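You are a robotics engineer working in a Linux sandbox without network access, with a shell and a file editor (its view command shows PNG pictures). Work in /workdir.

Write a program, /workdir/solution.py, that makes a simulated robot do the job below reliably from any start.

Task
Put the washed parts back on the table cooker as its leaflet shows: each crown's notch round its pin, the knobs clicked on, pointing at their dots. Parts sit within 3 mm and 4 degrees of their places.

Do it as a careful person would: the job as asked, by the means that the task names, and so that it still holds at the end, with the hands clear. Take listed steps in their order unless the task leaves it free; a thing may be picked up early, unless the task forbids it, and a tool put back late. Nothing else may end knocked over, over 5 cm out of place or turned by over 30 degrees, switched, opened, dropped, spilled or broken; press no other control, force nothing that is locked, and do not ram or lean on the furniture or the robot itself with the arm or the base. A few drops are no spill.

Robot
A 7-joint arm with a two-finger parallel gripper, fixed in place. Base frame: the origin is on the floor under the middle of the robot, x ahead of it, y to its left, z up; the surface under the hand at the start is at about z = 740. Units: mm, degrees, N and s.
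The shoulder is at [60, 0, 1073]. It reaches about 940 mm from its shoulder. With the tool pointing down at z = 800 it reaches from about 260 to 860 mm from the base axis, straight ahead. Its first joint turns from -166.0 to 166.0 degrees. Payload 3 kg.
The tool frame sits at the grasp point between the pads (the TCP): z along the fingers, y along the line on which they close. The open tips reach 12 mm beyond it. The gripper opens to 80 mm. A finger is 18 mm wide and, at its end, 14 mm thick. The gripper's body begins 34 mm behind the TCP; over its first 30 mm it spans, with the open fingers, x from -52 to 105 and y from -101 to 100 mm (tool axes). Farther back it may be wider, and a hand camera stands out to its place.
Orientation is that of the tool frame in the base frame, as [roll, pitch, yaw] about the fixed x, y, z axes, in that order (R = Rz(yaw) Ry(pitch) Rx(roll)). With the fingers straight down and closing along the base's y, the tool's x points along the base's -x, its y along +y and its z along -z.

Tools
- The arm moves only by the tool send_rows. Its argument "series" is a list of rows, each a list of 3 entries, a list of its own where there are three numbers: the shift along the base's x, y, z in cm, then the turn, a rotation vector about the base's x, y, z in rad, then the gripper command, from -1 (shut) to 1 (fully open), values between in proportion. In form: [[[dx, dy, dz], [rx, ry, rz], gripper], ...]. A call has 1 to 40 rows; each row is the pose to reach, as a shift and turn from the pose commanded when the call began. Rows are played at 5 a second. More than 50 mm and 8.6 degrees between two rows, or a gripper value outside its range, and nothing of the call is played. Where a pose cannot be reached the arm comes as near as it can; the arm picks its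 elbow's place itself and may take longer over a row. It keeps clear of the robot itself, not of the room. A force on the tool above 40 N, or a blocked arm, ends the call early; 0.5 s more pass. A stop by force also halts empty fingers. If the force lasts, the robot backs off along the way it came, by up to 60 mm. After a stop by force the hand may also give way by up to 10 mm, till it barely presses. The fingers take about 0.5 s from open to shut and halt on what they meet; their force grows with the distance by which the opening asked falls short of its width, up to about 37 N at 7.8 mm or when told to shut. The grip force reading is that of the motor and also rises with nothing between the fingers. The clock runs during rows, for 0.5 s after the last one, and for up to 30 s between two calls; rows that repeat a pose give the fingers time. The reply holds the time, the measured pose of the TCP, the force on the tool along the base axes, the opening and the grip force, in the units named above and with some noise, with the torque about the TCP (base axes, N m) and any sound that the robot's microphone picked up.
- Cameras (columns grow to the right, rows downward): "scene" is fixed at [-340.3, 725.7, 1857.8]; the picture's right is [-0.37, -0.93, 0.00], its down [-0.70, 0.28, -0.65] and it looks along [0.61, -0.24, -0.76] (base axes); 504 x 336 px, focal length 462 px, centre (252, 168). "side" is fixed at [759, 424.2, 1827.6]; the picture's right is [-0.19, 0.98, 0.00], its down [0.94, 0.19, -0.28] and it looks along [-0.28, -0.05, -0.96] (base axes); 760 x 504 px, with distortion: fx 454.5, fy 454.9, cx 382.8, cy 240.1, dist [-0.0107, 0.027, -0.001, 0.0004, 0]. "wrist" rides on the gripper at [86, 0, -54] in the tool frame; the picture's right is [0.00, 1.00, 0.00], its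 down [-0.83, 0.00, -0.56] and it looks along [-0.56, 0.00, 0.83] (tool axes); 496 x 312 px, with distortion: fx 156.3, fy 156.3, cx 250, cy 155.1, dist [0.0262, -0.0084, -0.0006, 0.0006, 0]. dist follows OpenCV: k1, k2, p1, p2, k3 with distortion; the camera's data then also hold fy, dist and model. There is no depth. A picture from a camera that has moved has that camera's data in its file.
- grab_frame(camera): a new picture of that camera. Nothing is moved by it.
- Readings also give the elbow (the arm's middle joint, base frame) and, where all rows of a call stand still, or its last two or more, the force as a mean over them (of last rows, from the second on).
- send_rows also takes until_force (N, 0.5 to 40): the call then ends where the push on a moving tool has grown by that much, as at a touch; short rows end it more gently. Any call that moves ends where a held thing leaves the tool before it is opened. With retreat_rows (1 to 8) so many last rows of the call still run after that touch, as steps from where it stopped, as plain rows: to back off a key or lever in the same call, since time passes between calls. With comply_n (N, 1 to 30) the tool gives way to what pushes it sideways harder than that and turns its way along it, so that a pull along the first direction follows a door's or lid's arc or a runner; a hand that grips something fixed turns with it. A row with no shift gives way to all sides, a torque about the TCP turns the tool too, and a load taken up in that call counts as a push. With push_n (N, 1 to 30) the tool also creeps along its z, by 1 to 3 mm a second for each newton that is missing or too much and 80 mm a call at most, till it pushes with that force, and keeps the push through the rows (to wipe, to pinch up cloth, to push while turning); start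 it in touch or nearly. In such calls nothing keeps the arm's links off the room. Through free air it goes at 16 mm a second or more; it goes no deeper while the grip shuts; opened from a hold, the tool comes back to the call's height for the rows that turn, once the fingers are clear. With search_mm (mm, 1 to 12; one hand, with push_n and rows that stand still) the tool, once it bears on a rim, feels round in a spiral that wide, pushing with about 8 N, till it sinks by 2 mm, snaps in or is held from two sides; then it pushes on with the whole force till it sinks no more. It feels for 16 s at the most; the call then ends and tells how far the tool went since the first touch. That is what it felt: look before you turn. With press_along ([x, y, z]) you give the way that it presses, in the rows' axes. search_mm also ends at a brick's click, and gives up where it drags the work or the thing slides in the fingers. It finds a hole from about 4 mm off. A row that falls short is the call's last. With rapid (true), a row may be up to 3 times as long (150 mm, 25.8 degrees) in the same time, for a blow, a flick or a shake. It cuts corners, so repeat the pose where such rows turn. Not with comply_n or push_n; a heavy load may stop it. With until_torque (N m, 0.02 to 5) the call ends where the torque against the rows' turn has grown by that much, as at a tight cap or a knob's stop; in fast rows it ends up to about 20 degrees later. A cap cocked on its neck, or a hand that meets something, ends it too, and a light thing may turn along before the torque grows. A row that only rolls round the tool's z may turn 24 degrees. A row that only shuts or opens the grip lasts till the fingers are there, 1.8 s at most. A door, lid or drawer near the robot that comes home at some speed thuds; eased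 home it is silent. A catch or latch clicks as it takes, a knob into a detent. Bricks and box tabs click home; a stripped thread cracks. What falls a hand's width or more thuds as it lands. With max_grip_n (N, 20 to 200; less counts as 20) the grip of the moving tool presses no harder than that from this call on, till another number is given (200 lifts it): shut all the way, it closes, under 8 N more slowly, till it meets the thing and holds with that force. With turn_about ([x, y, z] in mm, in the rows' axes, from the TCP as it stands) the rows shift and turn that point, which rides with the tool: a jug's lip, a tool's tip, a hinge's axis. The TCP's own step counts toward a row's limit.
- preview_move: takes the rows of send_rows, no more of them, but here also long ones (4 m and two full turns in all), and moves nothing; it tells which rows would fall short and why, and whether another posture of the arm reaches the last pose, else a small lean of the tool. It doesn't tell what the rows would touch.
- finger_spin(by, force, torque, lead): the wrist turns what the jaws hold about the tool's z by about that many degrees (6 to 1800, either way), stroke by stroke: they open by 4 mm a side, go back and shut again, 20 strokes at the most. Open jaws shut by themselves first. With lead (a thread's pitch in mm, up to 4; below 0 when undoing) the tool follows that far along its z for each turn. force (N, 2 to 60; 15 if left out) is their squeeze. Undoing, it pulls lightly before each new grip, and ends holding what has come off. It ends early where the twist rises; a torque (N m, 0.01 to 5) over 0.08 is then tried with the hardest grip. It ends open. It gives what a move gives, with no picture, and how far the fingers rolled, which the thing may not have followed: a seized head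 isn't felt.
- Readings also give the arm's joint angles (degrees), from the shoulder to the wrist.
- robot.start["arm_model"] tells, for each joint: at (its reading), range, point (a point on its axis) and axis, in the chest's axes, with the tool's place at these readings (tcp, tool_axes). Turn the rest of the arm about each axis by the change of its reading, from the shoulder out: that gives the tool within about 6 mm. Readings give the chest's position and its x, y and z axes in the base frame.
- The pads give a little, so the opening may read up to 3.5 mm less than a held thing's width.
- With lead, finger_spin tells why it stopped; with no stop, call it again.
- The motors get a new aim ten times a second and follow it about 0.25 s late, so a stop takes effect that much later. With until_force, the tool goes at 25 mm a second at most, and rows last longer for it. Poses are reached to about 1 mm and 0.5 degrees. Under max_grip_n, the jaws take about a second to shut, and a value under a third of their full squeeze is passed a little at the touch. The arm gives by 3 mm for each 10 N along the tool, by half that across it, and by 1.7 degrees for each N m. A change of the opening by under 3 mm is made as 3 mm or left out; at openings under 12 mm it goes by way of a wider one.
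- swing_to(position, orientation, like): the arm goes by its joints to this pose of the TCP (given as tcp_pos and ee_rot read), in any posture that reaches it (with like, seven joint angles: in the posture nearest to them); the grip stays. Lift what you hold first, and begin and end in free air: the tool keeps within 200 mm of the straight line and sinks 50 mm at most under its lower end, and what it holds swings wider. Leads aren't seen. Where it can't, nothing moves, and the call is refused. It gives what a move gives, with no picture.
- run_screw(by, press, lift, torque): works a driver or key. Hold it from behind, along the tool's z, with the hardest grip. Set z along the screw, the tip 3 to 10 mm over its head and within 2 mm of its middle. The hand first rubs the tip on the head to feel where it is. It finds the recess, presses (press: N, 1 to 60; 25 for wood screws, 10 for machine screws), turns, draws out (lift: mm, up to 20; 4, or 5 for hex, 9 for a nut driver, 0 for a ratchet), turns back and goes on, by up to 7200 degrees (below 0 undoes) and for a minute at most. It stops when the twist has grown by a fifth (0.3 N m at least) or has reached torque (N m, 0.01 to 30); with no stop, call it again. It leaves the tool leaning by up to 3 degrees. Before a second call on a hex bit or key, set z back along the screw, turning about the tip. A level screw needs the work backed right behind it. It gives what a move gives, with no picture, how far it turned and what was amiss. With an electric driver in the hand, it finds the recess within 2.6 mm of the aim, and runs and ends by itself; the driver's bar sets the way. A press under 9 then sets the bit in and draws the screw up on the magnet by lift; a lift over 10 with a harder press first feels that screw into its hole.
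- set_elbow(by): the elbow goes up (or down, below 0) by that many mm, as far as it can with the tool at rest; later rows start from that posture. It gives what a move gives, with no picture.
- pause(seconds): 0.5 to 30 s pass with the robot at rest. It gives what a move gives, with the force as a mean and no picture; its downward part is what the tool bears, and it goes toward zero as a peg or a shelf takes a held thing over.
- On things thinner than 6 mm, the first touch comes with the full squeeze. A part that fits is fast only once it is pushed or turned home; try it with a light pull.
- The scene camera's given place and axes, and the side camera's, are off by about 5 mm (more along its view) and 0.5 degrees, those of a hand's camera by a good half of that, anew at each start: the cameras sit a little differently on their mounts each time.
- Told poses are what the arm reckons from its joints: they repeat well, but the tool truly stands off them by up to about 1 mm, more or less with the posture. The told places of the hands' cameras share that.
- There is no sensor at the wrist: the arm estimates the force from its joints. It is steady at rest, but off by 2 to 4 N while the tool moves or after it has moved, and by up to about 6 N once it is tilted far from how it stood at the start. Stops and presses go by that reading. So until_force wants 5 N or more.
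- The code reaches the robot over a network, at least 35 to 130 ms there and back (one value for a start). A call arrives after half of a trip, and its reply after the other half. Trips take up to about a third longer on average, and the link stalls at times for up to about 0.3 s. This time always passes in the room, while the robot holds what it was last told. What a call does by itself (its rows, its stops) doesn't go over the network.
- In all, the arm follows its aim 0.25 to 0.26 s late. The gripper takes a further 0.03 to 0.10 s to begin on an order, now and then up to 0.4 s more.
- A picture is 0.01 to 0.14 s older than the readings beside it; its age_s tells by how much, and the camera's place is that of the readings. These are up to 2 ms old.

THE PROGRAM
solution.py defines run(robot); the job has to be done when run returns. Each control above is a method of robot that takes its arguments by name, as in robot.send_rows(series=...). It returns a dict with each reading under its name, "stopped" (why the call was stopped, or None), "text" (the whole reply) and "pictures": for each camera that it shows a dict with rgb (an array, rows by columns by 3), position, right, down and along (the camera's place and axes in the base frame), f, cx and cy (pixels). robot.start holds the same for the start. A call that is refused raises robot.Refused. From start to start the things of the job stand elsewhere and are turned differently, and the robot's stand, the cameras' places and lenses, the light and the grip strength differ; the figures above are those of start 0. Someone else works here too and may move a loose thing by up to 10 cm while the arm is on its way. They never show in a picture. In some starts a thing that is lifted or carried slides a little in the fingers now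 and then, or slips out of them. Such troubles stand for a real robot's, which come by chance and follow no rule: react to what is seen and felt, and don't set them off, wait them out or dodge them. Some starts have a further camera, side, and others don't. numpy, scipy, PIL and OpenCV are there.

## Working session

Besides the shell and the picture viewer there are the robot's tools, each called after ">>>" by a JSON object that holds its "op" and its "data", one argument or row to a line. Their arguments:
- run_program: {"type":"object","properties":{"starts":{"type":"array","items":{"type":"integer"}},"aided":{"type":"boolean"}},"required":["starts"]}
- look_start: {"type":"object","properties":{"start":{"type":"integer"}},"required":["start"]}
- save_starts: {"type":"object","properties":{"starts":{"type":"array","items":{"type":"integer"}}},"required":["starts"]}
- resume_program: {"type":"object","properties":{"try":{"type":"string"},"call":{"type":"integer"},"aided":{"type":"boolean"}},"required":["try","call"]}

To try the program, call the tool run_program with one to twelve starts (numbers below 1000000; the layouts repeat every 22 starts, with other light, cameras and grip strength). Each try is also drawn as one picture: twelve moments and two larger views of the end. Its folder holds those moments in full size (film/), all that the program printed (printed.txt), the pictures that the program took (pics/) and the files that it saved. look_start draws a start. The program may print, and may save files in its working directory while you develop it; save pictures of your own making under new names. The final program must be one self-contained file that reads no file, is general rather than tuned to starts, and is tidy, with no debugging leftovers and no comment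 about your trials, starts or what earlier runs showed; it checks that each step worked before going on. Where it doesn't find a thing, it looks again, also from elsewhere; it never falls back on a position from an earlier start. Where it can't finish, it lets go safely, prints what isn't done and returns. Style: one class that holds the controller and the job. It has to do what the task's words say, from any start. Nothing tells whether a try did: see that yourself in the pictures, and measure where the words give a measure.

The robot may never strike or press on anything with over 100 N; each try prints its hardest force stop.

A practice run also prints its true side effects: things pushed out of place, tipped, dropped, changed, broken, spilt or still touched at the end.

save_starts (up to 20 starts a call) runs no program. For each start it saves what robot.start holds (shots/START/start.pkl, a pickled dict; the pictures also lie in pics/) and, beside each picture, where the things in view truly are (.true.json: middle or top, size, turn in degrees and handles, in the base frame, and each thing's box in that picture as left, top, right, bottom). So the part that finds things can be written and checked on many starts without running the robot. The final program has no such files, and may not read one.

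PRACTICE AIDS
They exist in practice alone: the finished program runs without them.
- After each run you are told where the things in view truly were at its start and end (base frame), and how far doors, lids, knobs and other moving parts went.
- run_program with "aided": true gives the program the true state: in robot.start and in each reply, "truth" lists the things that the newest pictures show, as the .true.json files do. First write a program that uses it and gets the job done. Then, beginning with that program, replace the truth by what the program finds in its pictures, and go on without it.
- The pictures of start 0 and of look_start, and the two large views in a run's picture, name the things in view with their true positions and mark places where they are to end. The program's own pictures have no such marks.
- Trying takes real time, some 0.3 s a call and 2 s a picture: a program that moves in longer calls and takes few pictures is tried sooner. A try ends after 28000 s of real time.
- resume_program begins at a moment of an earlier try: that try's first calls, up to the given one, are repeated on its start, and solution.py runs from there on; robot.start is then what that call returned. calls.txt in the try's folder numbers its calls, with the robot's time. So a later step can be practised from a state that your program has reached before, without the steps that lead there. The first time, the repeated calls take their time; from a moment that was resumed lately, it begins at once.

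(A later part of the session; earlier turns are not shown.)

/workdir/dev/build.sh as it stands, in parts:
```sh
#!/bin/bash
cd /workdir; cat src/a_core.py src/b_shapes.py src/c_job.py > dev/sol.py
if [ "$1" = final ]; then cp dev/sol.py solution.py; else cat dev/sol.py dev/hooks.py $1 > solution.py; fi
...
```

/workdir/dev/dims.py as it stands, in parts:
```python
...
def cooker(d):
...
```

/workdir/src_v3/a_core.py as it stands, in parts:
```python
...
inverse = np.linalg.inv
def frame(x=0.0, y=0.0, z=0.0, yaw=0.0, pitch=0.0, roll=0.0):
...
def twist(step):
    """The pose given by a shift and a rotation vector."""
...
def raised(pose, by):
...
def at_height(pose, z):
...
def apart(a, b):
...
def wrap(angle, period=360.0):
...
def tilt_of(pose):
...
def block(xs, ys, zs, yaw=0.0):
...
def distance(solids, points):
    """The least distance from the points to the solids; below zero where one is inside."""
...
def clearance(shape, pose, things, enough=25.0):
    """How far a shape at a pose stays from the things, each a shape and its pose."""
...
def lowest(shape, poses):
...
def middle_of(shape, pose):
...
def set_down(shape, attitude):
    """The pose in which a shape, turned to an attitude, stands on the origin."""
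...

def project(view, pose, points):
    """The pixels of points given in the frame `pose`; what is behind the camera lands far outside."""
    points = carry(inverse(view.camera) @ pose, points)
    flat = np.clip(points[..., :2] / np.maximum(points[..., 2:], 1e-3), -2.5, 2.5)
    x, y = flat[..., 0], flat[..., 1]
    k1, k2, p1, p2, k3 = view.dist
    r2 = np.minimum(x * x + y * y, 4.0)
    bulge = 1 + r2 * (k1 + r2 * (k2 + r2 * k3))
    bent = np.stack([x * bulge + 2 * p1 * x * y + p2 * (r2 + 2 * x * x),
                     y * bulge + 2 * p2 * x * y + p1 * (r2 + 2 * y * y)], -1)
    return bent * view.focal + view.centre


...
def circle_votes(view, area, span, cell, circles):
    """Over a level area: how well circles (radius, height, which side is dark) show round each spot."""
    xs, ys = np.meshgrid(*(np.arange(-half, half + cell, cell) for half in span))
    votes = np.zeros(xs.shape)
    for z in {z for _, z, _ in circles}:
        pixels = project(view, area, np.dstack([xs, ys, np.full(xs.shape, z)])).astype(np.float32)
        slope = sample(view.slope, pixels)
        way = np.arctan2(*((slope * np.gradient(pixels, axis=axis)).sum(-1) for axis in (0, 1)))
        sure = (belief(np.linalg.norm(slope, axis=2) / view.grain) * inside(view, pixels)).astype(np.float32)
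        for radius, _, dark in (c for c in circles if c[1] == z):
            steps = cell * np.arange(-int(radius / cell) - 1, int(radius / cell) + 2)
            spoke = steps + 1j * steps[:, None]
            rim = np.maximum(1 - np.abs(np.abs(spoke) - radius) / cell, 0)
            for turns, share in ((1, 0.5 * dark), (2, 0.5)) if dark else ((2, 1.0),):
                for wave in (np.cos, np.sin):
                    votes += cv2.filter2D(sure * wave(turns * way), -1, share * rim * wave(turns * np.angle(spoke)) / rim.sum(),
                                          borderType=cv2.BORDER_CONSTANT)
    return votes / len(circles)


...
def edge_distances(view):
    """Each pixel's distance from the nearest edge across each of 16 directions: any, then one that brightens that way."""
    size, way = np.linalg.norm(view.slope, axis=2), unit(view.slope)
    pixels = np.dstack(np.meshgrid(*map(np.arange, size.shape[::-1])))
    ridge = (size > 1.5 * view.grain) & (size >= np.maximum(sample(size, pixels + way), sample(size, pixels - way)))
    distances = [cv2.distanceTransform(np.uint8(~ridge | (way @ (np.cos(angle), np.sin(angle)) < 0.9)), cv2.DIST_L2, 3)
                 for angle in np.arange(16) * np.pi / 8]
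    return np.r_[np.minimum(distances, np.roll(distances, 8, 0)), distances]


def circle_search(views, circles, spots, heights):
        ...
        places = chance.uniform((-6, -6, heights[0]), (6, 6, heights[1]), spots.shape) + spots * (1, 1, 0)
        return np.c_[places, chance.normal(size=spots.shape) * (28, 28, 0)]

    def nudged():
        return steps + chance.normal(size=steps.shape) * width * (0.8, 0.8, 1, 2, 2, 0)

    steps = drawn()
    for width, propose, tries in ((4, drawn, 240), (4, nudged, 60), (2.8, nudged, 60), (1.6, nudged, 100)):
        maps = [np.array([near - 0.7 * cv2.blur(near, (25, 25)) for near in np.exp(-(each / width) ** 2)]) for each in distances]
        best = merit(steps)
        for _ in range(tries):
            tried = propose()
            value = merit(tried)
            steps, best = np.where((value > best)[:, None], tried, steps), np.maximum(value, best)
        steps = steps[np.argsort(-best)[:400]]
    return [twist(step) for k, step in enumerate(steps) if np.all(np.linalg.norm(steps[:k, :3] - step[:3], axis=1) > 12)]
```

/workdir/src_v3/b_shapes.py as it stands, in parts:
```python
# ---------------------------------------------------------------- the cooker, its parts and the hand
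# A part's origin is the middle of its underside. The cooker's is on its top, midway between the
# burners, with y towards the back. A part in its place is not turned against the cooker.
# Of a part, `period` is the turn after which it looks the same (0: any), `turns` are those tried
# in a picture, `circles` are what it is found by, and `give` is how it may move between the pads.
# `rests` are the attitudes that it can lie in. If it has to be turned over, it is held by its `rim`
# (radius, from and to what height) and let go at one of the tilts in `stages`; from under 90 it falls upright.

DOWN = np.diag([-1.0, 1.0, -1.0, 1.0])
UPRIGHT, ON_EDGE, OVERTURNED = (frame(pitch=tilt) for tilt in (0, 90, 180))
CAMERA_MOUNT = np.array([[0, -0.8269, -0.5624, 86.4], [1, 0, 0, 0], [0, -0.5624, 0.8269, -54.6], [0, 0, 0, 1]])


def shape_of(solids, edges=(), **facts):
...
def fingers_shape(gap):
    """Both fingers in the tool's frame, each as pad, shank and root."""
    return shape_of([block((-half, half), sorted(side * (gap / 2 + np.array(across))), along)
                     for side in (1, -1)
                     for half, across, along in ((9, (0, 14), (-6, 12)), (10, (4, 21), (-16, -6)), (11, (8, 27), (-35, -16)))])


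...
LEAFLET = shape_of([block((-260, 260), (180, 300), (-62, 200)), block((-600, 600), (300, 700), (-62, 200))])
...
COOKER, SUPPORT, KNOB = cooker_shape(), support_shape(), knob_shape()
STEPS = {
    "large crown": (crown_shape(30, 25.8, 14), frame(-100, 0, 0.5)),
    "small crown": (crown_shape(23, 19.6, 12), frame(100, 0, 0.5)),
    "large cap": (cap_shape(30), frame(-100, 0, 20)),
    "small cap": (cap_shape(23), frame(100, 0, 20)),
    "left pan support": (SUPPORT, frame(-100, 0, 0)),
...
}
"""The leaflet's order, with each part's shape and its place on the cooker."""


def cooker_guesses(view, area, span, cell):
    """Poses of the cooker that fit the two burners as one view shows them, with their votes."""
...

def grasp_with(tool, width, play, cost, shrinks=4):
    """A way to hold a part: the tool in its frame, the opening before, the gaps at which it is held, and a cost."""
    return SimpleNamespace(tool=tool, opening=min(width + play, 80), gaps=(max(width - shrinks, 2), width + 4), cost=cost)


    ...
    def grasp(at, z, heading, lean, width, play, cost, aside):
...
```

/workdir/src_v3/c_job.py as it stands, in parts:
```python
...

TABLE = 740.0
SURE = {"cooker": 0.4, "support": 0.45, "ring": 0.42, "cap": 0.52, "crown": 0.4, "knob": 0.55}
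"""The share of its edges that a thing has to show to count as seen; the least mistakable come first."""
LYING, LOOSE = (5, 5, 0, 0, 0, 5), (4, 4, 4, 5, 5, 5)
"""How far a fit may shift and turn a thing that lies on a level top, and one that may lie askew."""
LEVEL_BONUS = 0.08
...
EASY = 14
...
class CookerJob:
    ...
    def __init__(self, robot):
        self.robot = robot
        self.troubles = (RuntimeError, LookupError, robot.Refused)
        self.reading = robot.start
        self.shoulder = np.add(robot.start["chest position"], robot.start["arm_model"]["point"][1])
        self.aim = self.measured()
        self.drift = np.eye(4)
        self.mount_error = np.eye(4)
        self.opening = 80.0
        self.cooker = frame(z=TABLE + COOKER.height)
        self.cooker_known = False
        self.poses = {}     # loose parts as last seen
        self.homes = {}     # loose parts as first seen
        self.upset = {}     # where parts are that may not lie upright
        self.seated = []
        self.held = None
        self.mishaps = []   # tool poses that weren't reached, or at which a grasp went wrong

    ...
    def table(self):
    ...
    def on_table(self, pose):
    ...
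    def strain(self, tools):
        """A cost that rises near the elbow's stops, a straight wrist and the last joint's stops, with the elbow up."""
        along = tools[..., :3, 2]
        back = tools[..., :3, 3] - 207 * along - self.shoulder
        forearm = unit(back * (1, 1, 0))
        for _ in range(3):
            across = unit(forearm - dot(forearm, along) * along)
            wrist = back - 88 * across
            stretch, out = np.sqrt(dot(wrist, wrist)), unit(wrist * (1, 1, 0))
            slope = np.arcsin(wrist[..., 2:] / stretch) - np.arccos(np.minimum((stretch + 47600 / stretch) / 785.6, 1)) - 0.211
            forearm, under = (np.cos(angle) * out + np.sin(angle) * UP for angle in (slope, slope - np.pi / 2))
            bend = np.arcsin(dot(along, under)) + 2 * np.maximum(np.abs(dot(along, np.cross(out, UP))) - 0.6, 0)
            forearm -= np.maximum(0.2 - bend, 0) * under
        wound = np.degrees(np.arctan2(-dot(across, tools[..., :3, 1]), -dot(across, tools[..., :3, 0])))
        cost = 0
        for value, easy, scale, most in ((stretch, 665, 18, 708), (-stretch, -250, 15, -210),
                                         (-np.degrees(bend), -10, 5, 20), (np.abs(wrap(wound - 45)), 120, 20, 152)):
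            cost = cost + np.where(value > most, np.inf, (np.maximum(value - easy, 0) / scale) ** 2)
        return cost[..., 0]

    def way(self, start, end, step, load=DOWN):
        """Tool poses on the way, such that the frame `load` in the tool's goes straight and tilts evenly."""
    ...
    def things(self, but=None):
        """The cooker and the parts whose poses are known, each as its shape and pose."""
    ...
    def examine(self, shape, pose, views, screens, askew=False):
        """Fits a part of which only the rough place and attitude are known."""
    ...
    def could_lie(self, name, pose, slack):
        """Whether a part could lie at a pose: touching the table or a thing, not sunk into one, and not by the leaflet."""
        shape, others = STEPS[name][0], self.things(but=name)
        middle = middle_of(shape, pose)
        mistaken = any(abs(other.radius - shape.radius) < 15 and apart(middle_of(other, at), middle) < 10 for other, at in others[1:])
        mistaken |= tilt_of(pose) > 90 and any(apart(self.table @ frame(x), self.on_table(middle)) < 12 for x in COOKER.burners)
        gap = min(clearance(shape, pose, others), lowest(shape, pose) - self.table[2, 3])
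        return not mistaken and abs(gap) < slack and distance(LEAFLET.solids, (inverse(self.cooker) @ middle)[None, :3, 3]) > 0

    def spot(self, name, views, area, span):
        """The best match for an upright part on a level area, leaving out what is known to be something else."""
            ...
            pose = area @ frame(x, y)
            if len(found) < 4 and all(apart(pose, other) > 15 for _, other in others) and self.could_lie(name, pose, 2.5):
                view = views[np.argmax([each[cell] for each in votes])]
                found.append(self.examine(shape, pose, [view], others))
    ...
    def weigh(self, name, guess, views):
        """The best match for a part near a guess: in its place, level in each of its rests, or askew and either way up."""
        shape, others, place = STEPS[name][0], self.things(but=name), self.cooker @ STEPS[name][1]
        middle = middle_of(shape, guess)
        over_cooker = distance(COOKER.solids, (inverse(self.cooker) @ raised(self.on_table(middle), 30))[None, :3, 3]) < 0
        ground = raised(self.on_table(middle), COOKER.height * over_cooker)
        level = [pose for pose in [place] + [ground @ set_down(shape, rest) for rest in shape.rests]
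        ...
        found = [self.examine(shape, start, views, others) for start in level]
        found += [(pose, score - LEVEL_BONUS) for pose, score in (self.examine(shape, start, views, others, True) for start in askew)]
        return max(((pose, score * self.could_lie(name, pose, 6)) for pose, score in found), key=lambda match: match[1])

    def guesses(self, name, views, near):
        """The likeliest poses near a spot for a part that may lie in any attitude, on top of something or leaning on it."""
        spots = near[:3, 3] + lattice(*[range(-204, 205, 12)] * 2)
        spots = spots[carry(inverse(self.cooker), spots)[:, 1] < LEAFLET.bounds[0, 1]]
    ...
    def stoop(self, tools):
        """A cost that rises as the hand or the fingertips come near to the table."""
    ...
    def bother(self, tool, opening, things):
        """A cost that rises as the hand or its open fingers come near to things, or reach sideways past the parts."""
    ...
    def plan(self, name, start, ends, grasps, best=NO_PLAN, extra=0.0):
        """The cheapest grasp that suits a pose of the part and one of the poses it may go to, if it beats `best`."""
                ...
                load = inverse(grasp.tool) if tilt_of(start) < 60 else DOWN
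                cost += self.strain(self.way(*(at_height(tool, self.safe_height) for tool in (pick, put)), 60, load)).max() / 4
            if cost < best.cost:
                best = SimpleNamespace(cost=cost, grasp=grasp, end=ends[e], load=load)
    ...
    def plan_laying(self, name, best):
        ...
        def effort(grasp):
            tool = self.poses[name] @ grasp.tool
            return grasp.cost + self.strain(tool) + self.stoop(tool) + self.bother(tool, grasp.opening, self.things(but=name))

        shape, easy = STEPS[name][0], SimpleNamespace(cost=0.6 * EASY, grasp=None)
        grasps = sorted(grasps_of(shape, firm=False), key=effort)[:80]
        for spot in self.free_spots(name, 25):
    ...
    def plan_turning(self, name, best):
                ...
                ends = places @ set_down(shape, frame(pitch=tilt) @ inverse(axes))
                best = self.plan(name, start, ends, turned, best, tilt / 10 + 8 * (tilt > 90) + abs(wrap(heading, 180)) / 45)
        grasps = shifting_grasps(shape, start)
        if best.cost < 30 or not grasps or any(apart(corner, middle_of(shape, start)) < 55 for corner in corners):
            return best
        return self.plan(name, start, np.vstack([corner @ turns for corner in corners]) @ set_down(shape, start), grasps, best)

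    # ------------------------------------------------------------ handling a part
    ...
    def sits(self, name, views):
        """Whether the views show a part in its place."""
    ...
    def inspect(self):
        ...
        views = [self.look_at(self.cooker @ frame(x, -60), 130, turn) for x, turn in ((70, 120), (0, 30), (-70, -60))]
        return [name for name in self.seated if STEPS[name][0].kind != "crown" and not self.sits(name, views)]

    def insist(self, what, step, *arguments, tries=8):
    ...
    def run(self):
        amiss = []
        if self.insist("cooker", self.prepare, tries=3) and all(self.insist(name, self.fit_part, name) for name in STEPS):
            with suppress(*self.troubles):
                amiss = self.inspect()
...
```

```bash
cd /workdir; cat > /tmp/tidy.py <<'EOF'
import re
def sub(path, pairs):
    s = open(path).read()
    for a, b in pairs:
        assert s.count(a) == 1, (path, a, s.count(a))
        s = s.replace(a, b)
    open(path, 'w').write(s)

sub('src/a_core.py', [
('''                    votes += cv2.filter2D(sure * wave(turns * way), -1, share * rim * wave(turns * np.angle(spoke)) / rim.sum(),
                                          borderType=cv2.BORDER_CONSTANT)
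''', '''                    kernel = share * rim * wave(turns * np.angle(spoke)) / rim.sum()
                    votes += cv2.filter2D(sure * wave(turns * way), -1, kernel, borderType=cv2.BORDER_CONSTANT)
'''),
('''    """Each pixel's distance from the nearest edge across each of 16 directions: any, then one that brightens that way."""
''', '''    """Each pixel's distance from an edge across each of 16 directions: any edge, then one that brightens that way."""
'''),
('''        maps = [np.array([near - 0.7 * cv2.blur(near, (25, 25)) for near in np.exp(-(each / width) ** 2)]) for each in distances]
''', '''        maps = [np.array([near - 0.7 * cv2.blur(near, (25, 25)) for near in np.exp(-(each / width) ** 2)])
                for each in distances]
'''),
('''    return [twist(step) for k, step in enumerate(steps) if np.all(np.linalg.norm(steps[:k, :3] - step[:3], axis=1) > 12)]
''', '''    return [twist(step) for k, step in enumerate(steps)
            if np.all(np.linalg.norm(steps[:k, :3] - step[:3], axis=1) > 12)]
'''),
('''def project(view, pose, points):
''', '''def project(view, pose, points):
'''),
])

sub('src/b_shapes.py', [
('''# A part's origin is the middle of its underside. The cooker's is on its top, midway between the
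# burners, with y towards the back. A part in its place is not turned against the cooker.
# Of a part, `period` is the turn after which it looks the same (0: any), `turns` are those tried
# in a picture, `circles` are what it is found by, and `give` is how it may move between the pads.
# `rests` are the attitudes that it can lie in. If it has to be turned over, it is held by its `rim`
# (radius, from and to what height) and let go at one of the tilts in `stages`; from under 90 it falls upright.
''', '''# A part's origin is the middle of its underside. The cooker's is on its top, midway between the
# burners, with y towards the back. A part in its place is not turned against the cooker.
# Besides its solids and edges, a part's shape tells:
#   period   the turn after which it looks the same (0: any turn)
#   turns    the turns that are tried in a picture
#   circles  the round edges that it is found by: radius, height and which side is dark
#   give     how far it may shift and swing between the pads
#   rests    the attitudes that it can lie in
#   rim      where it is held to be turned over: radius, lower and upper height
#   stages   the tilts at which it may then be let go; from under 90 it falls upright
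'''),
('''    return shape_of([block((-half, half), sorted(side * (gap / 2 + np.array(across))), along)
                     for side in (1, -1)
                     for half, across, along in ((9, (0, 14), (-6, 12)), (10, (4, 21), (-16, -6)), (11, (8, 27), (-35, -16)))])
''', '''    pieces = ((9, (0, 14), (-6, 12)), (10, (4, 21), (-16, -6)), (11, (8, 27), (-35, -16)))
    return shape_of([block((-half, half), sorted(side * (gap / 2 + np.array(across))), along)
                     for side in (1, -1) for half, across, along in pieces])
'''),
('''    return SimpleNamespace(tool=tool, opening=min(width + play, 80), gaps=(max(width - shrinks, 2), width + 4), cost=cost)
''', '''    gaps = (max(width - shrinks, 2), width + 4)
    return SimpleNamespace(tool=tool, opening=min(width + play, 80), gaps=gaps, cost=cost)
'''),
('''"""The leaflet's order, with each part's shape and its place on the cooker."""
''', '''"""The leaflet's order, with each part's shape and its place on the cooker."""
COVERED = ("large crown", "small crown", "small cap")
"""The parts that later ones hide."""
'''),
('''def grasp_with(tool, width, play, cost, shrinks=4):
''', '''# ---------------------------------------------------------------- grasps


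def grasp_with(tool, width, play, cost, shrinks=4):
'''),
])

sub('src/c_job.py', [
('''TABLE = 740.0
''', '''TABLE = 740.0
UPPER_ARM, FOREARM, FOREARM_CRANK, WRIST_ASIDE, WRIST_BEHIND = 326.6, 392.8, np.radians(12.1), 88, 207
"""The arm's build: shoulder to elbow to wrist, that line against the forearm's axis, and the wrist from the TCP."""
'''),
('''        back = tools[..., :3, 3] - 207 * along - self.shoulder
''', '''        back = tools[..., :3, 3] - WRIST_BEHIND * along - self.shoulder
'''),
('''            wrist = back - 88 * across
''', '''            wrist = back - WRIST_ASIDE * across
'''),
('''            slope = np.arcsin(wrist[..., 2:] / stretch) - np.arccos(np.minimum((stretch + 47600 / stretch) / 785.6, 1)) - 0.211
''', '''            at_wrist = np.arccos(np.minimum((stretch + (FOREARM ** 2 - UPPER_ARM ** 2) / stretch) / (2 * FOREARM), 1))
            slope = np.arcsin(wrist[..., 2:] / stretch) - at_wrist - FOREARM_CRANK
'''),
('''        self.troubles = (RuntimeError, LookupError, robot.Refused)
''', '''        self.troubles = (RuntimeError, LookupError, ValueError, cv2.error, robot.Refused)
'''),
('''        """Whether a part could lie at a pose: touching the table or a thing, not sunk into one, and not by the leaflet."""
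        shape, others = STEPS[name][0], self.things(but=name)
        middle = middle_of(shape, pose)
        mistaken = any(abs(other.radius - shape.radius) < 15 and apart(middle_of(other, at), middle) < 10 for other, at in others[1:])
        mistaken |= tilt_of(pose) > 90 and any(apart(self.table @ frame(x), self.on_table(middle)) < 12 for x in COOKER.burners)
        gap = min(clearance(shape, pose, others), lowest(shape, pose) - self.table[2, 3])
        return not mistaken and abs(gap) < slack and distance(LEAFLET.solids, (inverse(self.cooker) @ middle)[None, :3, 3]) > 0
''', '''        """Whether a part could lie at a pose: touching the table or a thing, and not sunk into one.

        Another part, a burner or a drawing on the leaflet must not be taken for it.
        """
        shape, others = STEPS[name][0], self.things(but=name)
        middle = middle_of(shape, pose)
        another = any(abs(other.radius - shape.radius) < 15 and apart(middle_of(other, at), middle) < 10
                      for other, at in others[1:])
        burner = tilt_of(pose) > 90 and any(apart(self.table @ frame(x), self.on_table(middle)) < 12
                                            for x in COOKER.burners)
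        gap = min(clearance(shape, pose, others), lowest(shape, pose) - self.table[2, 3])
        return abs(gap) < slack and not (another or burner or self.within(LEAFLET, middle))

    def within(self, shape, spot):
        """Whether a spot is inside a shape that is given in the cooker's frame."""
        return distance(shape.solids, (inverse(self.cooker) @ spot)[None, :3, 3]) <= 0
'''),
('''            if len(found) < 4 and all(apart(pose, other) > 15 for _, other in others) and self.could_lie(name, pose, 2.5):
''', '''            if len(found) < 4 and all(apart(pose, at) > 15 for _, at in others) and self.could_lie(name, pose, 2.5):
'''),
('''        """The best match for a part near a guess: in its place, level in each of its rests, or askew and either way up."""
''', '''        """The best match for a part near a guess: in its place, level in one of its rests, or askew either way up."""
'''),
('''        over_cooker = distance(COOKER.solids, (inverse(self.cooker) @ raised(self.on_table(middle), 30))[None, :3, 3]) < 0
''', '''        over_cooker = self.within(COOKER, raised(self.on_table(middle), COOKER.height / 2))
'''),
('''        found += [(pose, score - LEVEL_BONUS) for pose, score in (self.examine(shape, start, views, others, True) for start in askew)]
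''', '''        for start in askew:
            pose, score = self.examine(shape, start, views, others, askew=True)
            found.append((pose, score - LEVEL_BONUS))
'''),
('''        """The likeliest poses near a spot for a part that may lie in any attitude, on top of something or leaning on it."""
''', '''        """The likeliest poses near a spot for a part that may lie anyhow, on top of something or leaning on it."""
'''),
('''                cost += self.strain(self.way(*(at_height(tool, self.safe_height) for tool in (pick, put)), 60, load)).max() / 4
''', '''                way = self.way(at_height(pick, self.safe_height), at_height(put, self.safe_height), 60, load)
                cost += self.strain(way).max() / 4
'''),
('''            return grasp.cost + self.strain(tool) + self.stoop(tool) + self.bother(tool, grasp.opening, self.things(but=name))

        shape, easy = STEPS[name][0], SimpleNamespace(cost=0.6 * EASY, grasp=None)
''', '''            return grasp.cost + self.strain(tool) + self.stoop(tool) + self.bother(tool, grasp.opening, others)

        shape, others, easy = STEPS[name][0], self.things(but=name), SimpleNamespace(cost=0.6 * EASY, grasp=None)
'''),
('''                best = self.plan(name, start, ends, turned, best, tilt / 10 + 8 * (tilt > 90) + abs(wrap(heading, 180)) / 45)
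''', '''                extra = tilt / 10 + 8 * (tilt > 90) + abs(wrap(heading, 180)) / 45
                best = self.plan(name, start, ends, turned, best, extra)
'''),
('''        return self.plan(name, start, np.vstack([corner @ turns for corner in corners]) @ set_down(shape, start), grasps, best)
''', '''        return self.plan(name, start, places[:len(corners) * len(turns)] @ set_down(shape, start), grasps, best)
'''),
('''        return [name for name in self.seated if STEPS[name][0].kind != "crown" and not self.sits(name, views)]
''', '''        return [name for name in self.seated if name not in COVERED and not self.sits(name, views)]
'''),
('''        if self.insist("cooker", self.prepare, tries=3) and all(self.insist(name, self.fit_part, name) for name in STEPS):
''', '''        ready = self.insist("cooker", self.prepare, tries=3)
        if ready and all(self.insist(name, self.fit_part, name) for name in STEPS):
'''),
])
EOF
python3 /tmp/tidy.py && dev/build.sh && awk 'length>120{print FILENAME":"FNR": "length}' src/*.py
```

```text
1490 solution.py
```

>>> {"op": "run_program", "data": {
  "starts": [212,213,214,215,216,217,218,219,220,221,222,223]
}}

```text
start 212: the program ran to its end; ended at 427 s after 221 calls; force stops 0; side effects: none; picture: runs/032_start212/film.png
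truly, at the start (base frame, mm): large burner crown middle [140.0, 545.0, 752.0], turned -152.0 degrees; large burner cap middle [448.0, 264.0, 745.0], turned 136.0 degrees; pan support middle [395.0, 771.0, 762.0], turned 42.0 degrees; small burner crown middle [418.0, 342.0, 752.0], turned -40.0 degrees; small burner cap middle [280.0, 453.0, 745.0], turned -20.0 degrees; pan support middle [800.0, 302.0, 762.0], turned -31.0 degrees; coffee pot ring middle [662.0, 172.0, 746.0], turned -21.0 degrees; cooker knob middle [365.0, 381.0, 752.0], turned 18.0 degrees; cooker knob middle [545.0, 206.0, 752.0], turned -45.0 degrees; glass peg middle [132.0, 733.0, 801.0], turned 135.0 degrees; glass peg middle [164.0, 765.0, 801.0], turned 135.0 degrees; drain stopper middle [65.0, 673.0, 752.0], turned 135.0 degrees; glass peg middle [196.0, 797.0, 801.0], turned 135.0 degrees; divider middle [227.0, 828.0, 800.0], turned -45.0 degrees; peg block middle [196.0, 797.0, 753.0], turned -45.0 degrees; table cooker middle [542.0, 478.0, 780.0], turned -45.0 degrees
truly, at the end (base frame, mm): large burner crown middle [482.0, 560.0, 815.0], turned -45.0 degrees; large burner cap middle [482.0, 560.0, 827.0], turned 136.0 degrees; pan support middle [483.0, 561.0, 824.0], turned 45.0 degrees; small burner crown middle [624.0, 419.0, 815.0], turned -45.0 degrees; small burner cap middle [624.0, 418.0, 827.0], turned -19.0 degrees; pan support middle [624.0, 419.0, 824.0], turned -45.0 degrees; coffee pot ring middle [624.0, 418.0, 846.0], turned -45.0 degrees; cooker knob middle [438.0, 438.0, 814.0], turned -45.0 degrees; cooker knob middle [501.0, 374.0, 814.0], turned -44.0 degrees; table cooker middle [542.0, 478.0, 780.0], turned -45.0 degrees; cooker leaflet middle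 [758.0, 625.0, 873.0], turned -45.0 degrees; glass peg middle [164.0, 765.0, 801.0], turned 135.0 degrees; glass peg middle [196.0, 797.0, 801.0], turned 135.0 degrees; glass peg middle [132.0, 733.0, 801.0], turned 135.0 degrees; divider middle [227.0, 828.0, 800.0], turned -45.0 degrees; divider middle [259.0, 860.0, 800.0], turned -45.0 degrees
All parts are in their places.

start 213: the program ran to its end; ended at 400 s after 209 calls; force stops 0; side effects: none; picture: runs/032_start213/film.png
truly, at the start (base frame, mm): large burner crown middle [147.0, 517.0, 752.0], turned 122.0 degrees; large burner cap middle [452.0, 153.0, 745.0], turned -171.0 degrees; pan support middle [408.0, 728.0, 762.0], turned 52.0 degrees; small burner crown middle [358.0, 233.0, 752.0], turned -76.0 degrees; small burner cap middle [198.0, 404.0, 745.0], turned 129.0 degrees; pan support middle [758.0, 195.0, 762.0], turned -42.0 degrees; coffee pot ring middle [618.0, 79.0, 746.0], turned -43.0 degrees; cooker knob middle [243.0, 447.0, 752.0], turned 59.0 degrees; cooker knob middle [521.0, 35.0, 752.0], turned -42.0 degrees
truly, at the end (base frame, mm): large burner crown middle [447.0, 454.0, 815.0], turned -45.0 degrees; large burner cap middle [447.0, 454.0, 827.0], turned -170.0 degrees; pan support middle [447.0, 454.0, 824.0], turned 45.0 degrees; small burner crown middle [588.0, 312.0, 815.0], turned -45.0 degrees; small burner cap middle [588.0, 313.0, 827.0], turned 129.0 degrees; pan support middle [588.0, 313.0, 824.0], turned -45.0 degrees; coffee pot ring middle [589.0, 312.0, 846.0], turned 16.0 degrees; cooker knob middle [402.0, 332.0, 814.0], turned -45.0 degrees; cooker knob middle [466.0, 268.0, 814.0], turned -45.0 degrees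; table cooker middle [506.0, 372.0, 780.0], turned -45.0 degrees; cooker leaflet middle [766.0, 503.0, 873.0], turned -46.0 degrees; glass peg middle [129.0, 659.0, 801.0], turned 135.0 degrees; glass peg middle [161.0, 691.0, 801.0], turned 135.0 degrees; glass peg middle [97.0, 627.0, 801.0], turned 135.0 degrees; divider middle [191.0, 722.0, 800.0], turned -45.0 degrees; divider middle [223.0, 754.0, 800.0], turned -45.0 degrees
All parts are in their places.

start 214: the program ran to its end; ended at 461 s after 238 calls; force stops 0; side effects: none; picture: runs/032_start214/film.png
truly, at the start (base frame, mm): large burner crown middle [254.0, 611.0, 752.0], turned -29.0 degrees; large burner cap middle [495.0, 312.0, 745.0], turned -72.0 degrees; pan support middle [360.0, 754.0, 762.0], turned -58.0 degrees; small burner crown middle [384.0, 434.0, 752.0], turned 102.0 degrees; small burner cap middle [263.0, 467.0, 745.0], turned 95.0 degrees; pan support middle [852.0, 338.0, 762.0], turned 173.0 degrees; coffee pot ring middle [692.0, 181.0, 746.0], turned 20.0 degrees; cooker knob middle [327.0, 513.0, 752.0], turned 66.0 degrees; cooker knob middle [581.0, 252.0, 752.0], turned -99.0 degrees; drain stopper middle [100.0, 709.0, 752.0], turned 135.0 degrees; glass peg middle [168.0, 769.0, 801.0], turned 135.0 degrees; glass peg middle [199.0, 800.0, 801.0], turned 135.0 degrees
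truly, at the end (base frame, mm): large burner crown middle [518.0, 595.0, 815.0], turned -45.0 degrees; large burner cap middle [518.0, 596.0, 827.0], turned -73.0 degrees; pan support middle [518.0, 595.0, 824.0], turned -45.0 degrees; small burner crown middle [659.0, 454.0, 815.0], turned -46.0 degrees; small burner cap middle [659.0, 454.0, 827.0], turned 94.0 degrees; pan support middle [659.0, 454.0, 824.0], turned 135.0 degrees; coffee pot ring middle [659.0, 454.0, 846.0], turned 75.0 degrees; cooker knob middle [473.0, 473.0, 814.0], turned -45.0 degrees; cooker knob middle [537.0, 409.0, 814.0], turned -45.0 degrees; table cooker middle [577.0, 513.0, 780.0], turned -45.0 degrees; cooker leaflet middle [795.0, 728.0, 873.0], turned -47.0 degrees; glass peg middle [199.0, 800.0, 801.0], turned 135.0 degrees; glass peg middle [231.0, 832.0, 801.0], turned 135.0 degrees; glass peg middle [168.0, 769.0, 801.0], turned 135.0 degrees; divider middle [262.0, 863.0, 800.0], turned -45.0 degrees; divider middle [294.0, 895.0, 800.0], turned -45.0 degrees
right pan support: it isn't where it was
All parts are in their places.

start 215: the program ran to its end; ended at 657 s after 281 calls; force stops 0; side effects: none; picture: runs/032_start215/film.png
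truly, at the start (base frame, mm): large burner crown middle [267.0, 609.0, 752.0], turned -102.0 degrees; large burner cap middle [561.0, 161.0, 745.0], turned -111.0 degrees; pan support middle [408.0, 737.0, 762.0], turned -146.0 degrees; small burner crown middle [474.0, 282.0, 752.0], turned -126.0 degrees; small burner cap middle [276.0, 462.0, 745.0], turned -140.0 degrees; pan support middle [863.0, 274.0, 762.0], turned 126.0 degrees; coffee pot ring middle [695.0, 65.0, 746.0], turned 47.0 degrees; cooker knob middle [400.0, 322.0, 752.0], turned -156.0 degrees; cooker knob middle [740.0, 216.0, 752.0], turned -156.0 degrees; table cooker middle [577.0, 443.0, 780.0], turned -45.0 degrees
truly, at the end (base frame, mm): large burner crown middle [518.0, 524.0, 815.0], turned -45.0 degrees; large burner cap middle [518.0, 524.0, 827.0], turned -112.0 degrees; pan support middle [518.0, 523.0, 824.0], turned -135.0 degrees; small burner crown middle [660.0, 382.0, 815.0], turned -45.0 degrees; small burner cap middle [660.0, 382.0, 827.0], turned -140.0 degrees; pan support middle [659.0, 383.0, 824.0], turned 135.0 degrees; coffee pot ring middle [659.0, 382.0, 846.0], turned 15.0 degrees; cooker knob middle [473.0, 401.0, 814.0], turned -45.0 degrees; cooker knob middle [537.0, 338.0, 814.0], turned -45.0 degrees; table cooker middle [577.0, 442.0, 780.0], turned -45.0 degrees; cooker leaflet middle [833.0, 618.0, 873.0], turned -45.0 degrees; glass peg middle [199.0, 730.0, 801.0], turned 135.0 degrees; glass peg middle [231.0, 762.0, 801.0], turned 135.0 degrees; glass peg middle [168.0, 698.0, 801.0], turned 135.0 degrees; divider middle [262.0, 792.0, 800.0], turned -45.0 degrees; divider middle [294.0, 824.0, 800.0], turned -45.0 degrees
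right knob: it slipped in the fingers
right knob: it slipped in the fingers
All parts are in their places.

start 216: the program ran to its end; ended at 505 s after 243 calls; force stops 0; side effects: none; picture: runs/032_start216/film.png
truly, at the start (base frame, mm): large burner crown middle [317.0, 382.0, 752.0], turned 121.0 degrees; large burner cap middle [822.0, 53.0, 745.0], turned 97.0 degrees; pan support middle [434.0, 529.0, 762.0], turned -166.0 degrees; small burner crown middle [479.0, 183.0, 752.0], turned 67.0 degrees; small burner cap middle [356.0, 283.0, 745.0], turned 151.0 degrees; pan support middle [929.0, 136.0, 762.0], turned 135.0 degrees; coffee pot ring middle [730.0, -44.0, 746.0], turned 139.0 degrees; cooker knob middle [438.0, 260.0, 752.0], turned -137.0 degrees; cooker knob middle [588.0, 63.0, 752.0], turned -13.0 degrees; table cooker middle [648.0, 301.0, 780.0], turned -45.0 degrees
truly, at the end (base frame, mm): large burner crown middle [588.0, 383.0, 815.0], turned -44.0 degrees; large burner cap middle [588.0, 383.0, 827.0], turned 96.0 degrees; pan support middle [589.0, 384.0, 824.0], turned -135.0 degrees; small burner crown middle [730.0, 242.0, 815.0], turned -45.0 degrees; small burner cap middle [730.0, 242.0, 827.0], turned 151.0 degrees; pan support middle [731.0, 242.0, 824.0], turned 135.0 degrees; coffee pot ring middle [730.0, 241.0, 846.0], turned 135.0 degrees; cooker knob middle [544.0, 261.0, 814.0], turned -46.0 degrees; cooker knob middle [607.0, 197.0, 814.0], turned -45.0 degrees; table cooker middle [648.0, 301.0, 780.0], turned -45.0 degrees; cooker leaflet middle [785.0, 576.0, 873.0], turned -41.0 degrees; glass peg middle [270.0, 588.0, 801.0], turned 135.0 degrees; glass peg middle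 [302.0, 620.0, 801.0], turned 135.0 degrees; glass peg middle [238.0, 556.0, 801.0], turned 135.0 degrees; divider middle [333.0, 651.0, 800.0], turned -45.0 degrees; divider middle [365.0, 683.0, 800.0], turned -45.0 degrees
small cap: it slipped in the fingers
All parts are in their places.

start 217: the program ran to its end; ended at 413 s after 216 calls; force stops 0; side effects: none; picture: runs/032_start217/film.png
truly, at the start (base frame, mm): large burner crown middle [628.0, 317.0, 752.0], turned 135.0 degrees; large burner cap middle [563.0, -102.0, 745.0], turned 71.0 degrees; pan support middle [793.0, 248.0, 762.0], turned -3.0 degrees; small burner crown middle [600.0, 77.0, 752.0], turned 90.0 degrees; small burner cap middle [573.0, 164.0, 745.0], turned 99.0 degrees; pan support middle [838.0, -356.0, 762.0], turned -96.0 degrees; coffee pot ring middle [588.0, -347.0, 746.0], turned -124.0 degrees; cooker knob middle [595.0, -12.0, 752.0], turned -5.0 degrees; cooker knob middle [554.0, -197.0, 752.0], turned -74.0 degrees; table cooker middle [771.0, -45.0, 780.0], turned -90.0 degrees
truly, at the end (base frame, mm): large burner crown middle [787.0, 55.0, 815.0], turned -89.0 degrees; large burner cap middle [787.0, 55.0, 827.0], turned 70.0 degrees; pan support middle [787.0, 56.0, 824.0], turned 0.0 degrees; small burner crown middle [787.0, -145.0, 815.0], turned -90.0 degrees; small burner cap middle [787.0, -145.0, 827.0], turned 99.0 degrees; pan support middle [788.0, -145.0, 824.0], turned -90.0 degrees; coffee pot ring middle [787.0, -144.0, 846.0], turned -150.0 degrees; cooker knob middle [669.0, 0.0, 814.0], turned -89.0 degrees; cooker knob middle [669.0, -90.0, 814.0], turned -90.0 degrees; table cooker middle [771.0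, -45.0, 780.0], turned -90.0 degrees; cooker leaflet middle [1040.0, -19.0, 873.0], turned -96.0 degrees; glass peg middle [707.0, 425.0, 801.0], turned 90.0 degrees; glass peg middle [752.0, 425.0, 801.0], turned 90.0 degrees; glass peg middle [662.0, 425.0, 801.0], turned 90.0 degrees; divider middle [796.0, 425.0, 800.0], turned -90.0 degrees; divider middle [841.0, 425.0, 800.0], turned -90.0 degrees
All parts are in their places.

start 218: the program ran to its end; ended at 921 s after 360 calls; force stops 0; side effects: none; picture: runs/032_start218/film.png
truly, at the start (base frame, mm): large burner crown middle [209.0, 565.0, 752.0], turned 103.0 degrees; large burner cap middle [500.0, 170.0, 745.0], turned -119.0 degrees; pan support middle [291.0, 678.0, 762.0], turned -137.0 degrees; small burner crown middle [374.0, 296.0, 752.0], turned 177.0 degrees; small burner cap middle [193.0, 433.0, 745.0], turned 144.0 degrees; pan support middle [858.0, 348.0, 762.0], turned 52.0 degrees; coffee pot ring middle [721.0, 236.0, 746.0], turned -169.0 degrees; cooker knob middle [243.0, 373.0, 752.0], turned 96.0 degrees; cooker knob middle [613.0, 117.0, 752.0], turned 114.0 degrees; table cooker middle [506.0, 443.0, 780.0], turned -45.0 degrees; cooker leaflet middle [635.0, 687.0, 873.0], turned -47.0 degrees
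truly, at the end (base frame, mm): large burner crown middle [447.0, 525.0, 815.0], turned -45.0 degrees; large burner cap middle [447.0, 526.0, 827.0], turned -123.0 degrees; pan support middle [448.0, 525.0, 824.0], turned -135.0 degrees; small burner crown middle [589.0, 383.0, 815.0], turned -45.0 degrees; small burner cap middle [589.0, 383.0, 827.0], turned 144.0 degrees; pan support middle [589.0, 384.0, 824.0], turned 45.0 degrees; coffee pot ring middle [588.0, 383.0, 846.0], turned -105.0 degrees; cooker knob middle [402.0, 402.0, 814.0], turned -45.0 degrees; cooker knob middle [466.0, 339.0, 814.0], turned -45.0 degrees; table cooker middle [506.0, 443.0, 780.0], turned -45.0 degrees; cooker leaflet middle [635.0, 687.0, 873.0], turned -47.0 degrees; glass peg middle [129.0, 730.0, 801.0], turned 135.0 degrees; glass peg middle [161.0, 762.0, 801.0], turned 135.0 degrees; glass peg middle [97.0, 698.0, 801.0], turned 135.0 degrees; divider middle [191.0, 792.0, 800.0], turned -45.0 degrees; divider middle [223.0, 824.0, 800.0], turned -45.0 degrees
small crown: it slipped in the fingers
right knob: it slipped in the fingers
All parts are in their places.

start 219: the program ran to its end; ended at 517 s after 262 calls; force stops 0; side effects: none; picture: runs/032_start219/film.png
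truly, at the start (base frame, mm): large burner crown middle [191.0, 497.0, 752.0], turned -24.0 degrees; large burner cap middle [332.0, 156.0, 745.0], turned 138.0 degrees; pan support middle [355.0, 728.0, 762.0], turned 132.0 degrees; small burner crown middle [293.0, 242.0, 752.0], turned -17.0 degrees; small burner cap middle [90.0, 397.0, 745.0], turned 138.0 degrees; pan support middle [790.0, 266.0, 762.0], turned 62.0 degrees; coffee pot ring middle [565.0, 86.0, 746.0], turned 81.0 degrees; cooker knob middle [210.0, 318.0, 752.0], turned 170.0 degrees; cooker knob middle [428.0, 70.0, 752.0], turned 139.0 degrees; table cooker middle [436.0, 372.0, 780.0], turned -45.0 degrees; cooker leaflet middle [629.0, 559.0, 873.0], turned -49.0 degrees
truly, at the end (base frame, mm): large burner crown middle [376.0, 454.0, 815.0], turned -45.0 degrees; large burner cap middle [376.0, 454.0, 827.0], turned 142.0 degrees; pan support middle [377.0, 453.0, 824.0], turned 135.0 degrees; small burner crown middle [518.0, 312.0, 815.0], turned -44.0 degrees; small burner cap middle [518.0, 312.0, 827.0], turned 138.0 degrees; pan support middle [517.0, 313.0, 824.0], turned 45.0 degrees; coffee pot ring middle [518.0, 313.0, 846.0], turned 135.0 degrees; cooker knob middle [332.0, 332.0, 814.0], turned -45.0 degrees; cooker knob middle [395.0, 268.0, 814.0], turned -45.0 degrees; table cooker middle [436.0, 372.0, 780.0], turned -45.0 degrees; cooker leaflet middle [629.0, 559.0, 873.0], turned -49.0 degrees; glass peg middle [58.0, 659.0, 801.0], turned 135.0 degrees; glass peg middle [90.0, 691.0, 801.0], turned 135.0 degrees; glass peg middle [26.0, 627.0, 801.0], turned 135.0 degrees; divider middle [121.0, 722.0, 800.0], turned -45.0 degrees; divider middle [153.0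, 754.0, 800.0], turned -45.0 degrees
large crown: it isn't where it was
large cap: it slipped in the fingers
All parts are in their places.

start 220: the program ran to its end; ended at 660 s after 290 calls; force stops 0; side effects: none; picture: runs/032_start220/film.png
truly, at the start (base frame, mm): large burner crown middle [268.0, 581.0, 752.0], turned -44.0 degrees; large burner cap middle [481.0, 241.0, 745.0], turned -13.0 degrees; pan support middle [432.0, 749.0, 762.0], turned -126.0 degrees; small burner crown middle [406.0, 319.0, 752.0], turned -169.0 degrees; small burner cap middle [262.0, 434.0, 745.0], turned 140.0 degrees; pan support middle [829.0, 251.0, 762.0], turned 138.0 degrees; coffee pot ring middle [708.0, 131.0, 746.0], turned 119.0 degrees; cooker knob middle [333.0, 411.0, 752.0], turned -162.0 degrees; cooker knob middle [567.0, 190.0, 752.0], turned -164.0 degrees
truly, at the end (base frame, mm): large burner crown middle [518.0, 525.0, 815.0], turned -45.0 degrees; large burner cap middle [518.0, 525.0, 827.0], turned -12.0 degrees; pan support middle [518.0, 525.0, 824.0], turned -135.0 degrees; small burner crown middle [660.0, 383.0, 815.0], turned -44.0 degrees; small burner cap middle [660.0, 383.0, 827.0], turned 140.0 degrees; pan support middle [660.0, 383.0, 824.0], turned 135.0 degrees; coffee pot ring middle [660.0, 383.0, 846.0], turned 75.0 degrees; cooker knob middle [473.0, 402.0, 814.0], turned -45.0 degrees; cooker knob middle [537.0, 339.0, 814.0], turned -44.0 degrees; table cooker middle [577.0, 443.0, 780.0], turned -45.0 degrees; cooker leaflet middle [821.0, 630.0, 873.0], turned -47.0 degrees; glass peg middle [199.0, 730.0, 801.0], turned 135.0 degrees; glass peg middle [231.0, 762.0, 801.0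], turned 135.0 degrees; glass peg middle [168.0, 698.0, 801.0], turned 135.0 degrees; divider middle [262.0, 792.0, 800.0], turned -45.0 degrees; divider middle [294.0, 824.0, 800.0], turned -45.0 degrees
coffee pot ring: it slipped in the fingers
left knob: it slipped in the fingers
All parts are in their places.

start 221: the program ran to its end; ended at 471 s after 240 calls; force stops 0; side effects: none; picture: runs/032_start221/film.png
truly, at the start (base frame, mm): large burner crown middle [342.0, 477.0, 752.0], turned -31.0 degrees; large burner cap middle [586.0, 238.0, 745.0], turned 55.0 degrees; pan support middle [470.0, 648.0, 762.0], turned 168.0 degrees; small burner crown middle [505.0, 283.0, 752.0], turned 179.0 degrees; small burner cap middle [391.0, 399.0, 745.0], turned -114.0 degrees; pan support middle [912.0, 229.0, 762.0], turned -46.0 degrees; coffee pot ring middle [794.0, 68.0, 746.0], turned -74.0 degrees; cooker knob middle [454.0, 357.0, 752.0], turned 56.0 degrees; cooker knob middle [655.0, 145.0, 752.0], turned -171.0 degrees; glass peg middle [274.0, 663.0, 801.0], turned 135.0 degrees; glass peg middle [305.0, 694.0, 801.0], turned 135.0 degrees; drain stopper middle [206.0, 602.0, 752.0], turned 135.0 degrees; glass peg middle [337.0, 726.0, 801.0], turned 135.0 degrees; divider middle [368.0, 757.0, 800.0], turned -45.0 degrees; peg block middle [337.0, 726.0, 753.0], turned -45.0 degrees; peg tip middle [143.0, 666.0, 750.0], turned 135.0 degrees
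truly, at the end (base frame, mm): large burner crown middle [624.0, 489.0, 815.0], turned -45.0 degrees; large burner cap middle [624.0, 489.0, 827.0], turned 55.0 degrees; pan support middle [624.0, 490.0, 824.0], turned 135.0 degrees; small burner crown middle [766.0, 348.0, 815.0], turned -44.0 degrees; small burner cap middle [766.0, 349.0, 827.0], turned -114.0 degrees; pan support middle [766.0, 348.0, 824.0], turned 135.0 degrees; coffee pot ring middle [766.0, 348.0, 846.0], turned -105.0 degrees; cooker knob middle [579.0, 367.0, 814.0], turned -45.0 degrees; cooker knob middle [643.0, 303.0, 814.0], turned -45.0 degrees; table cooker middle [683.0, 407.0, 780.0], turned -45.0 degrees; cooker leaflet middle [848.0, 651.0, 873.0], turned -40.0 degrees; glass peg middle [305.0, 694.0, 801.0], turned 135.0 degrees; glass peg middle [337.0, 726.0, 801.0], turned 135.0 degrees; glass peg middle [274.0, 663.0, 801.0], turned 135.0 degrees; divider middle [368.0, 757.0, 800.0], turned -45.0 degrees; divider middle [400.0, 789.0, 800.0], turned -45.0 degrees
All parts are in their places.

start 222: the program ran to its end; ended at 571 s after 278 calls; force stops 0; side effects: none; picture: runs/032_start222/film.png
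truly, at the start (base frame, mm): large burner crown middle [183.0, 592.0, 752.0], turned 59.0 degrees; large burner cap middle [503.0, 307.0, 745.0], turned -107.0 degrees; pan support middle [283.0, 683.0, 762.0], turned -46.0 degrees; small burner crown middle [433.0, 372.0, 752.0], turned -92.0 degrees; small burner cap middle [271.0, 498.0, 745.0], turned -120.0 degrees; pan support middle [882.0, 339.0, 762.0], turned -72.0 degrees; coffee pot ring middle [718.0, 218.0, 746.0], turned 91.0 degrees; cooker knob middle [403.0, 453.0, 752.0], turned 41.0 degrees; cooker knob middle [569.0, 194.0, 752.0], turned -46.0 degrees; table cooker middle [577.0, 513.0, 780.0], turned -45.0 degrees; glass peg middle [168.0, 769.0, 801.0], turned 135.0 degrees
truly, at the end (base frame, mm): large burner crown middle [518.0, 596.0, 815.0], turned -45.0 degrees; large burner cap middle [518.0, 596.0, 827.0], turned -107.0 degrees; pan support middle [518.0, 595.0, 824.0], turned -45.0 degrees; small burner crown middle [659.0, 454.0, 815.0], turned -45.0 degrees; small burner cap middle [660.0, 454.0, 827.0], turned -130.0 degrees; pan support middle [660.0, 454.0, 824.0], turned -45.0 degrees; coffee pot ring middle [660.0, 454.0, 846.0], turned 135.0 degrees; cooker knob middle [473.0, 473.0, 814.0], turned -45.0 degrees; cooker knob middle [537.0, 409.0, 814.0], turned -45.0 degrees; table cooker middle [577.0, 513.0, 780.0], turned -45.0 degrees; cooker leaflet middle [758.0, 749.0, 873.0], turned -44.0 degrees; glass peg middle [199.0, 800.0, 801.0], turned 135.0 degrees; glass peg middle [231.0, 832.0, 801.0], turned 135.0 degrees; glass peg middle [168.0, 769.0, 801.0], turned 135.0 degrees; divider middle [262.0, 863.0, 800.0], turned -45.0 degrees; divider middle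 [294.0, 895.0, 800.0], turned -45.0 degrees
large crown: it isn't where it was
All parts are in their places.

start 223: the program ran to its end; ended at 417 s after 224 calls; force stops 1, the hardest at 40 N; side effects: none; picture: runs/032_start223/film.png
truly, at the start (base frame, mm): large burner crown middle [162.0, 565.0, 752.0], turned -43.0 degrees; large burner cap middle [452.0, 195.0, 745.0], turned 119.0 degrees; pan support middle [366.0, 688.0, 762.0], turned 161.0 degrees; small burner crown middle [376.0, 259.0, 752.0], turned 37.0 degrees; small burner cap middle [260.0, 353.0, 745.0], turned -19.0 degrees; pan support middle [819.0, 199.0, 762.0], turned -71.0 degrees; coffee pot ring middle [644.0, 36.0, 746.0], turned -41.0 degrees; cooker knob middle [369.0, 344.0, 752.0], turned 127.0 degrees; cooker knob middle [561.0, 141.0, 752.0], turned 136.0 degrees; table cooker middle [542.0, 407.0, 780.0], turned -45.0 degrees
truly, at the end (base frame, mm): large burner crown middle [483.0, 489.0, 815.0], turned -44.0 degrees; large burner cap middle [483.0, 489.0, 827.0], turned 118.0 degrees; pan support middle [483.0, 490.0, 824.0], turned 135.0 degrees; small burner crown middle [624.0, 348.0, 815.0], turned -45.0 degrees; small burner cap middle [624.0, 348.0, 827.0], turned -19.0 degrees; pan support middle [624.0, 347.0, 824.0], turned -45.0 degrees; coffee pot ring middle [624.0, 348.0, 846.0], turned -45.0 degrees; cooker knob middle [438.0, 367.0, 814.0], turned -45.0 degrees; cooker knob middle [501.0, 303.0, 814.0], turned -45.0 degrees; table cooker middle [542.0, 407.0, 780.0], turned -45.0 degrees; cooker leaflet middle [799.0, 574.0, 873.0], turned -43.0 degrees; glass peg middle [164.0, 694.0, 801.0], turned 135.0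 degrees; glass peg middle [196.0, 726.0, 801.0], turned 135.0 degrees; glass peg middle [132.0, 663.0, 801.0], turned 135.0 degrees; divider middle [227.0, 757.0, 800.0], turned -45.0 degrees; divider middle [259.0, 789.0, 800.0], turned -45.0 degrees
large cap: the fingers didn't shut on it as they should
All parts are in their places.
```

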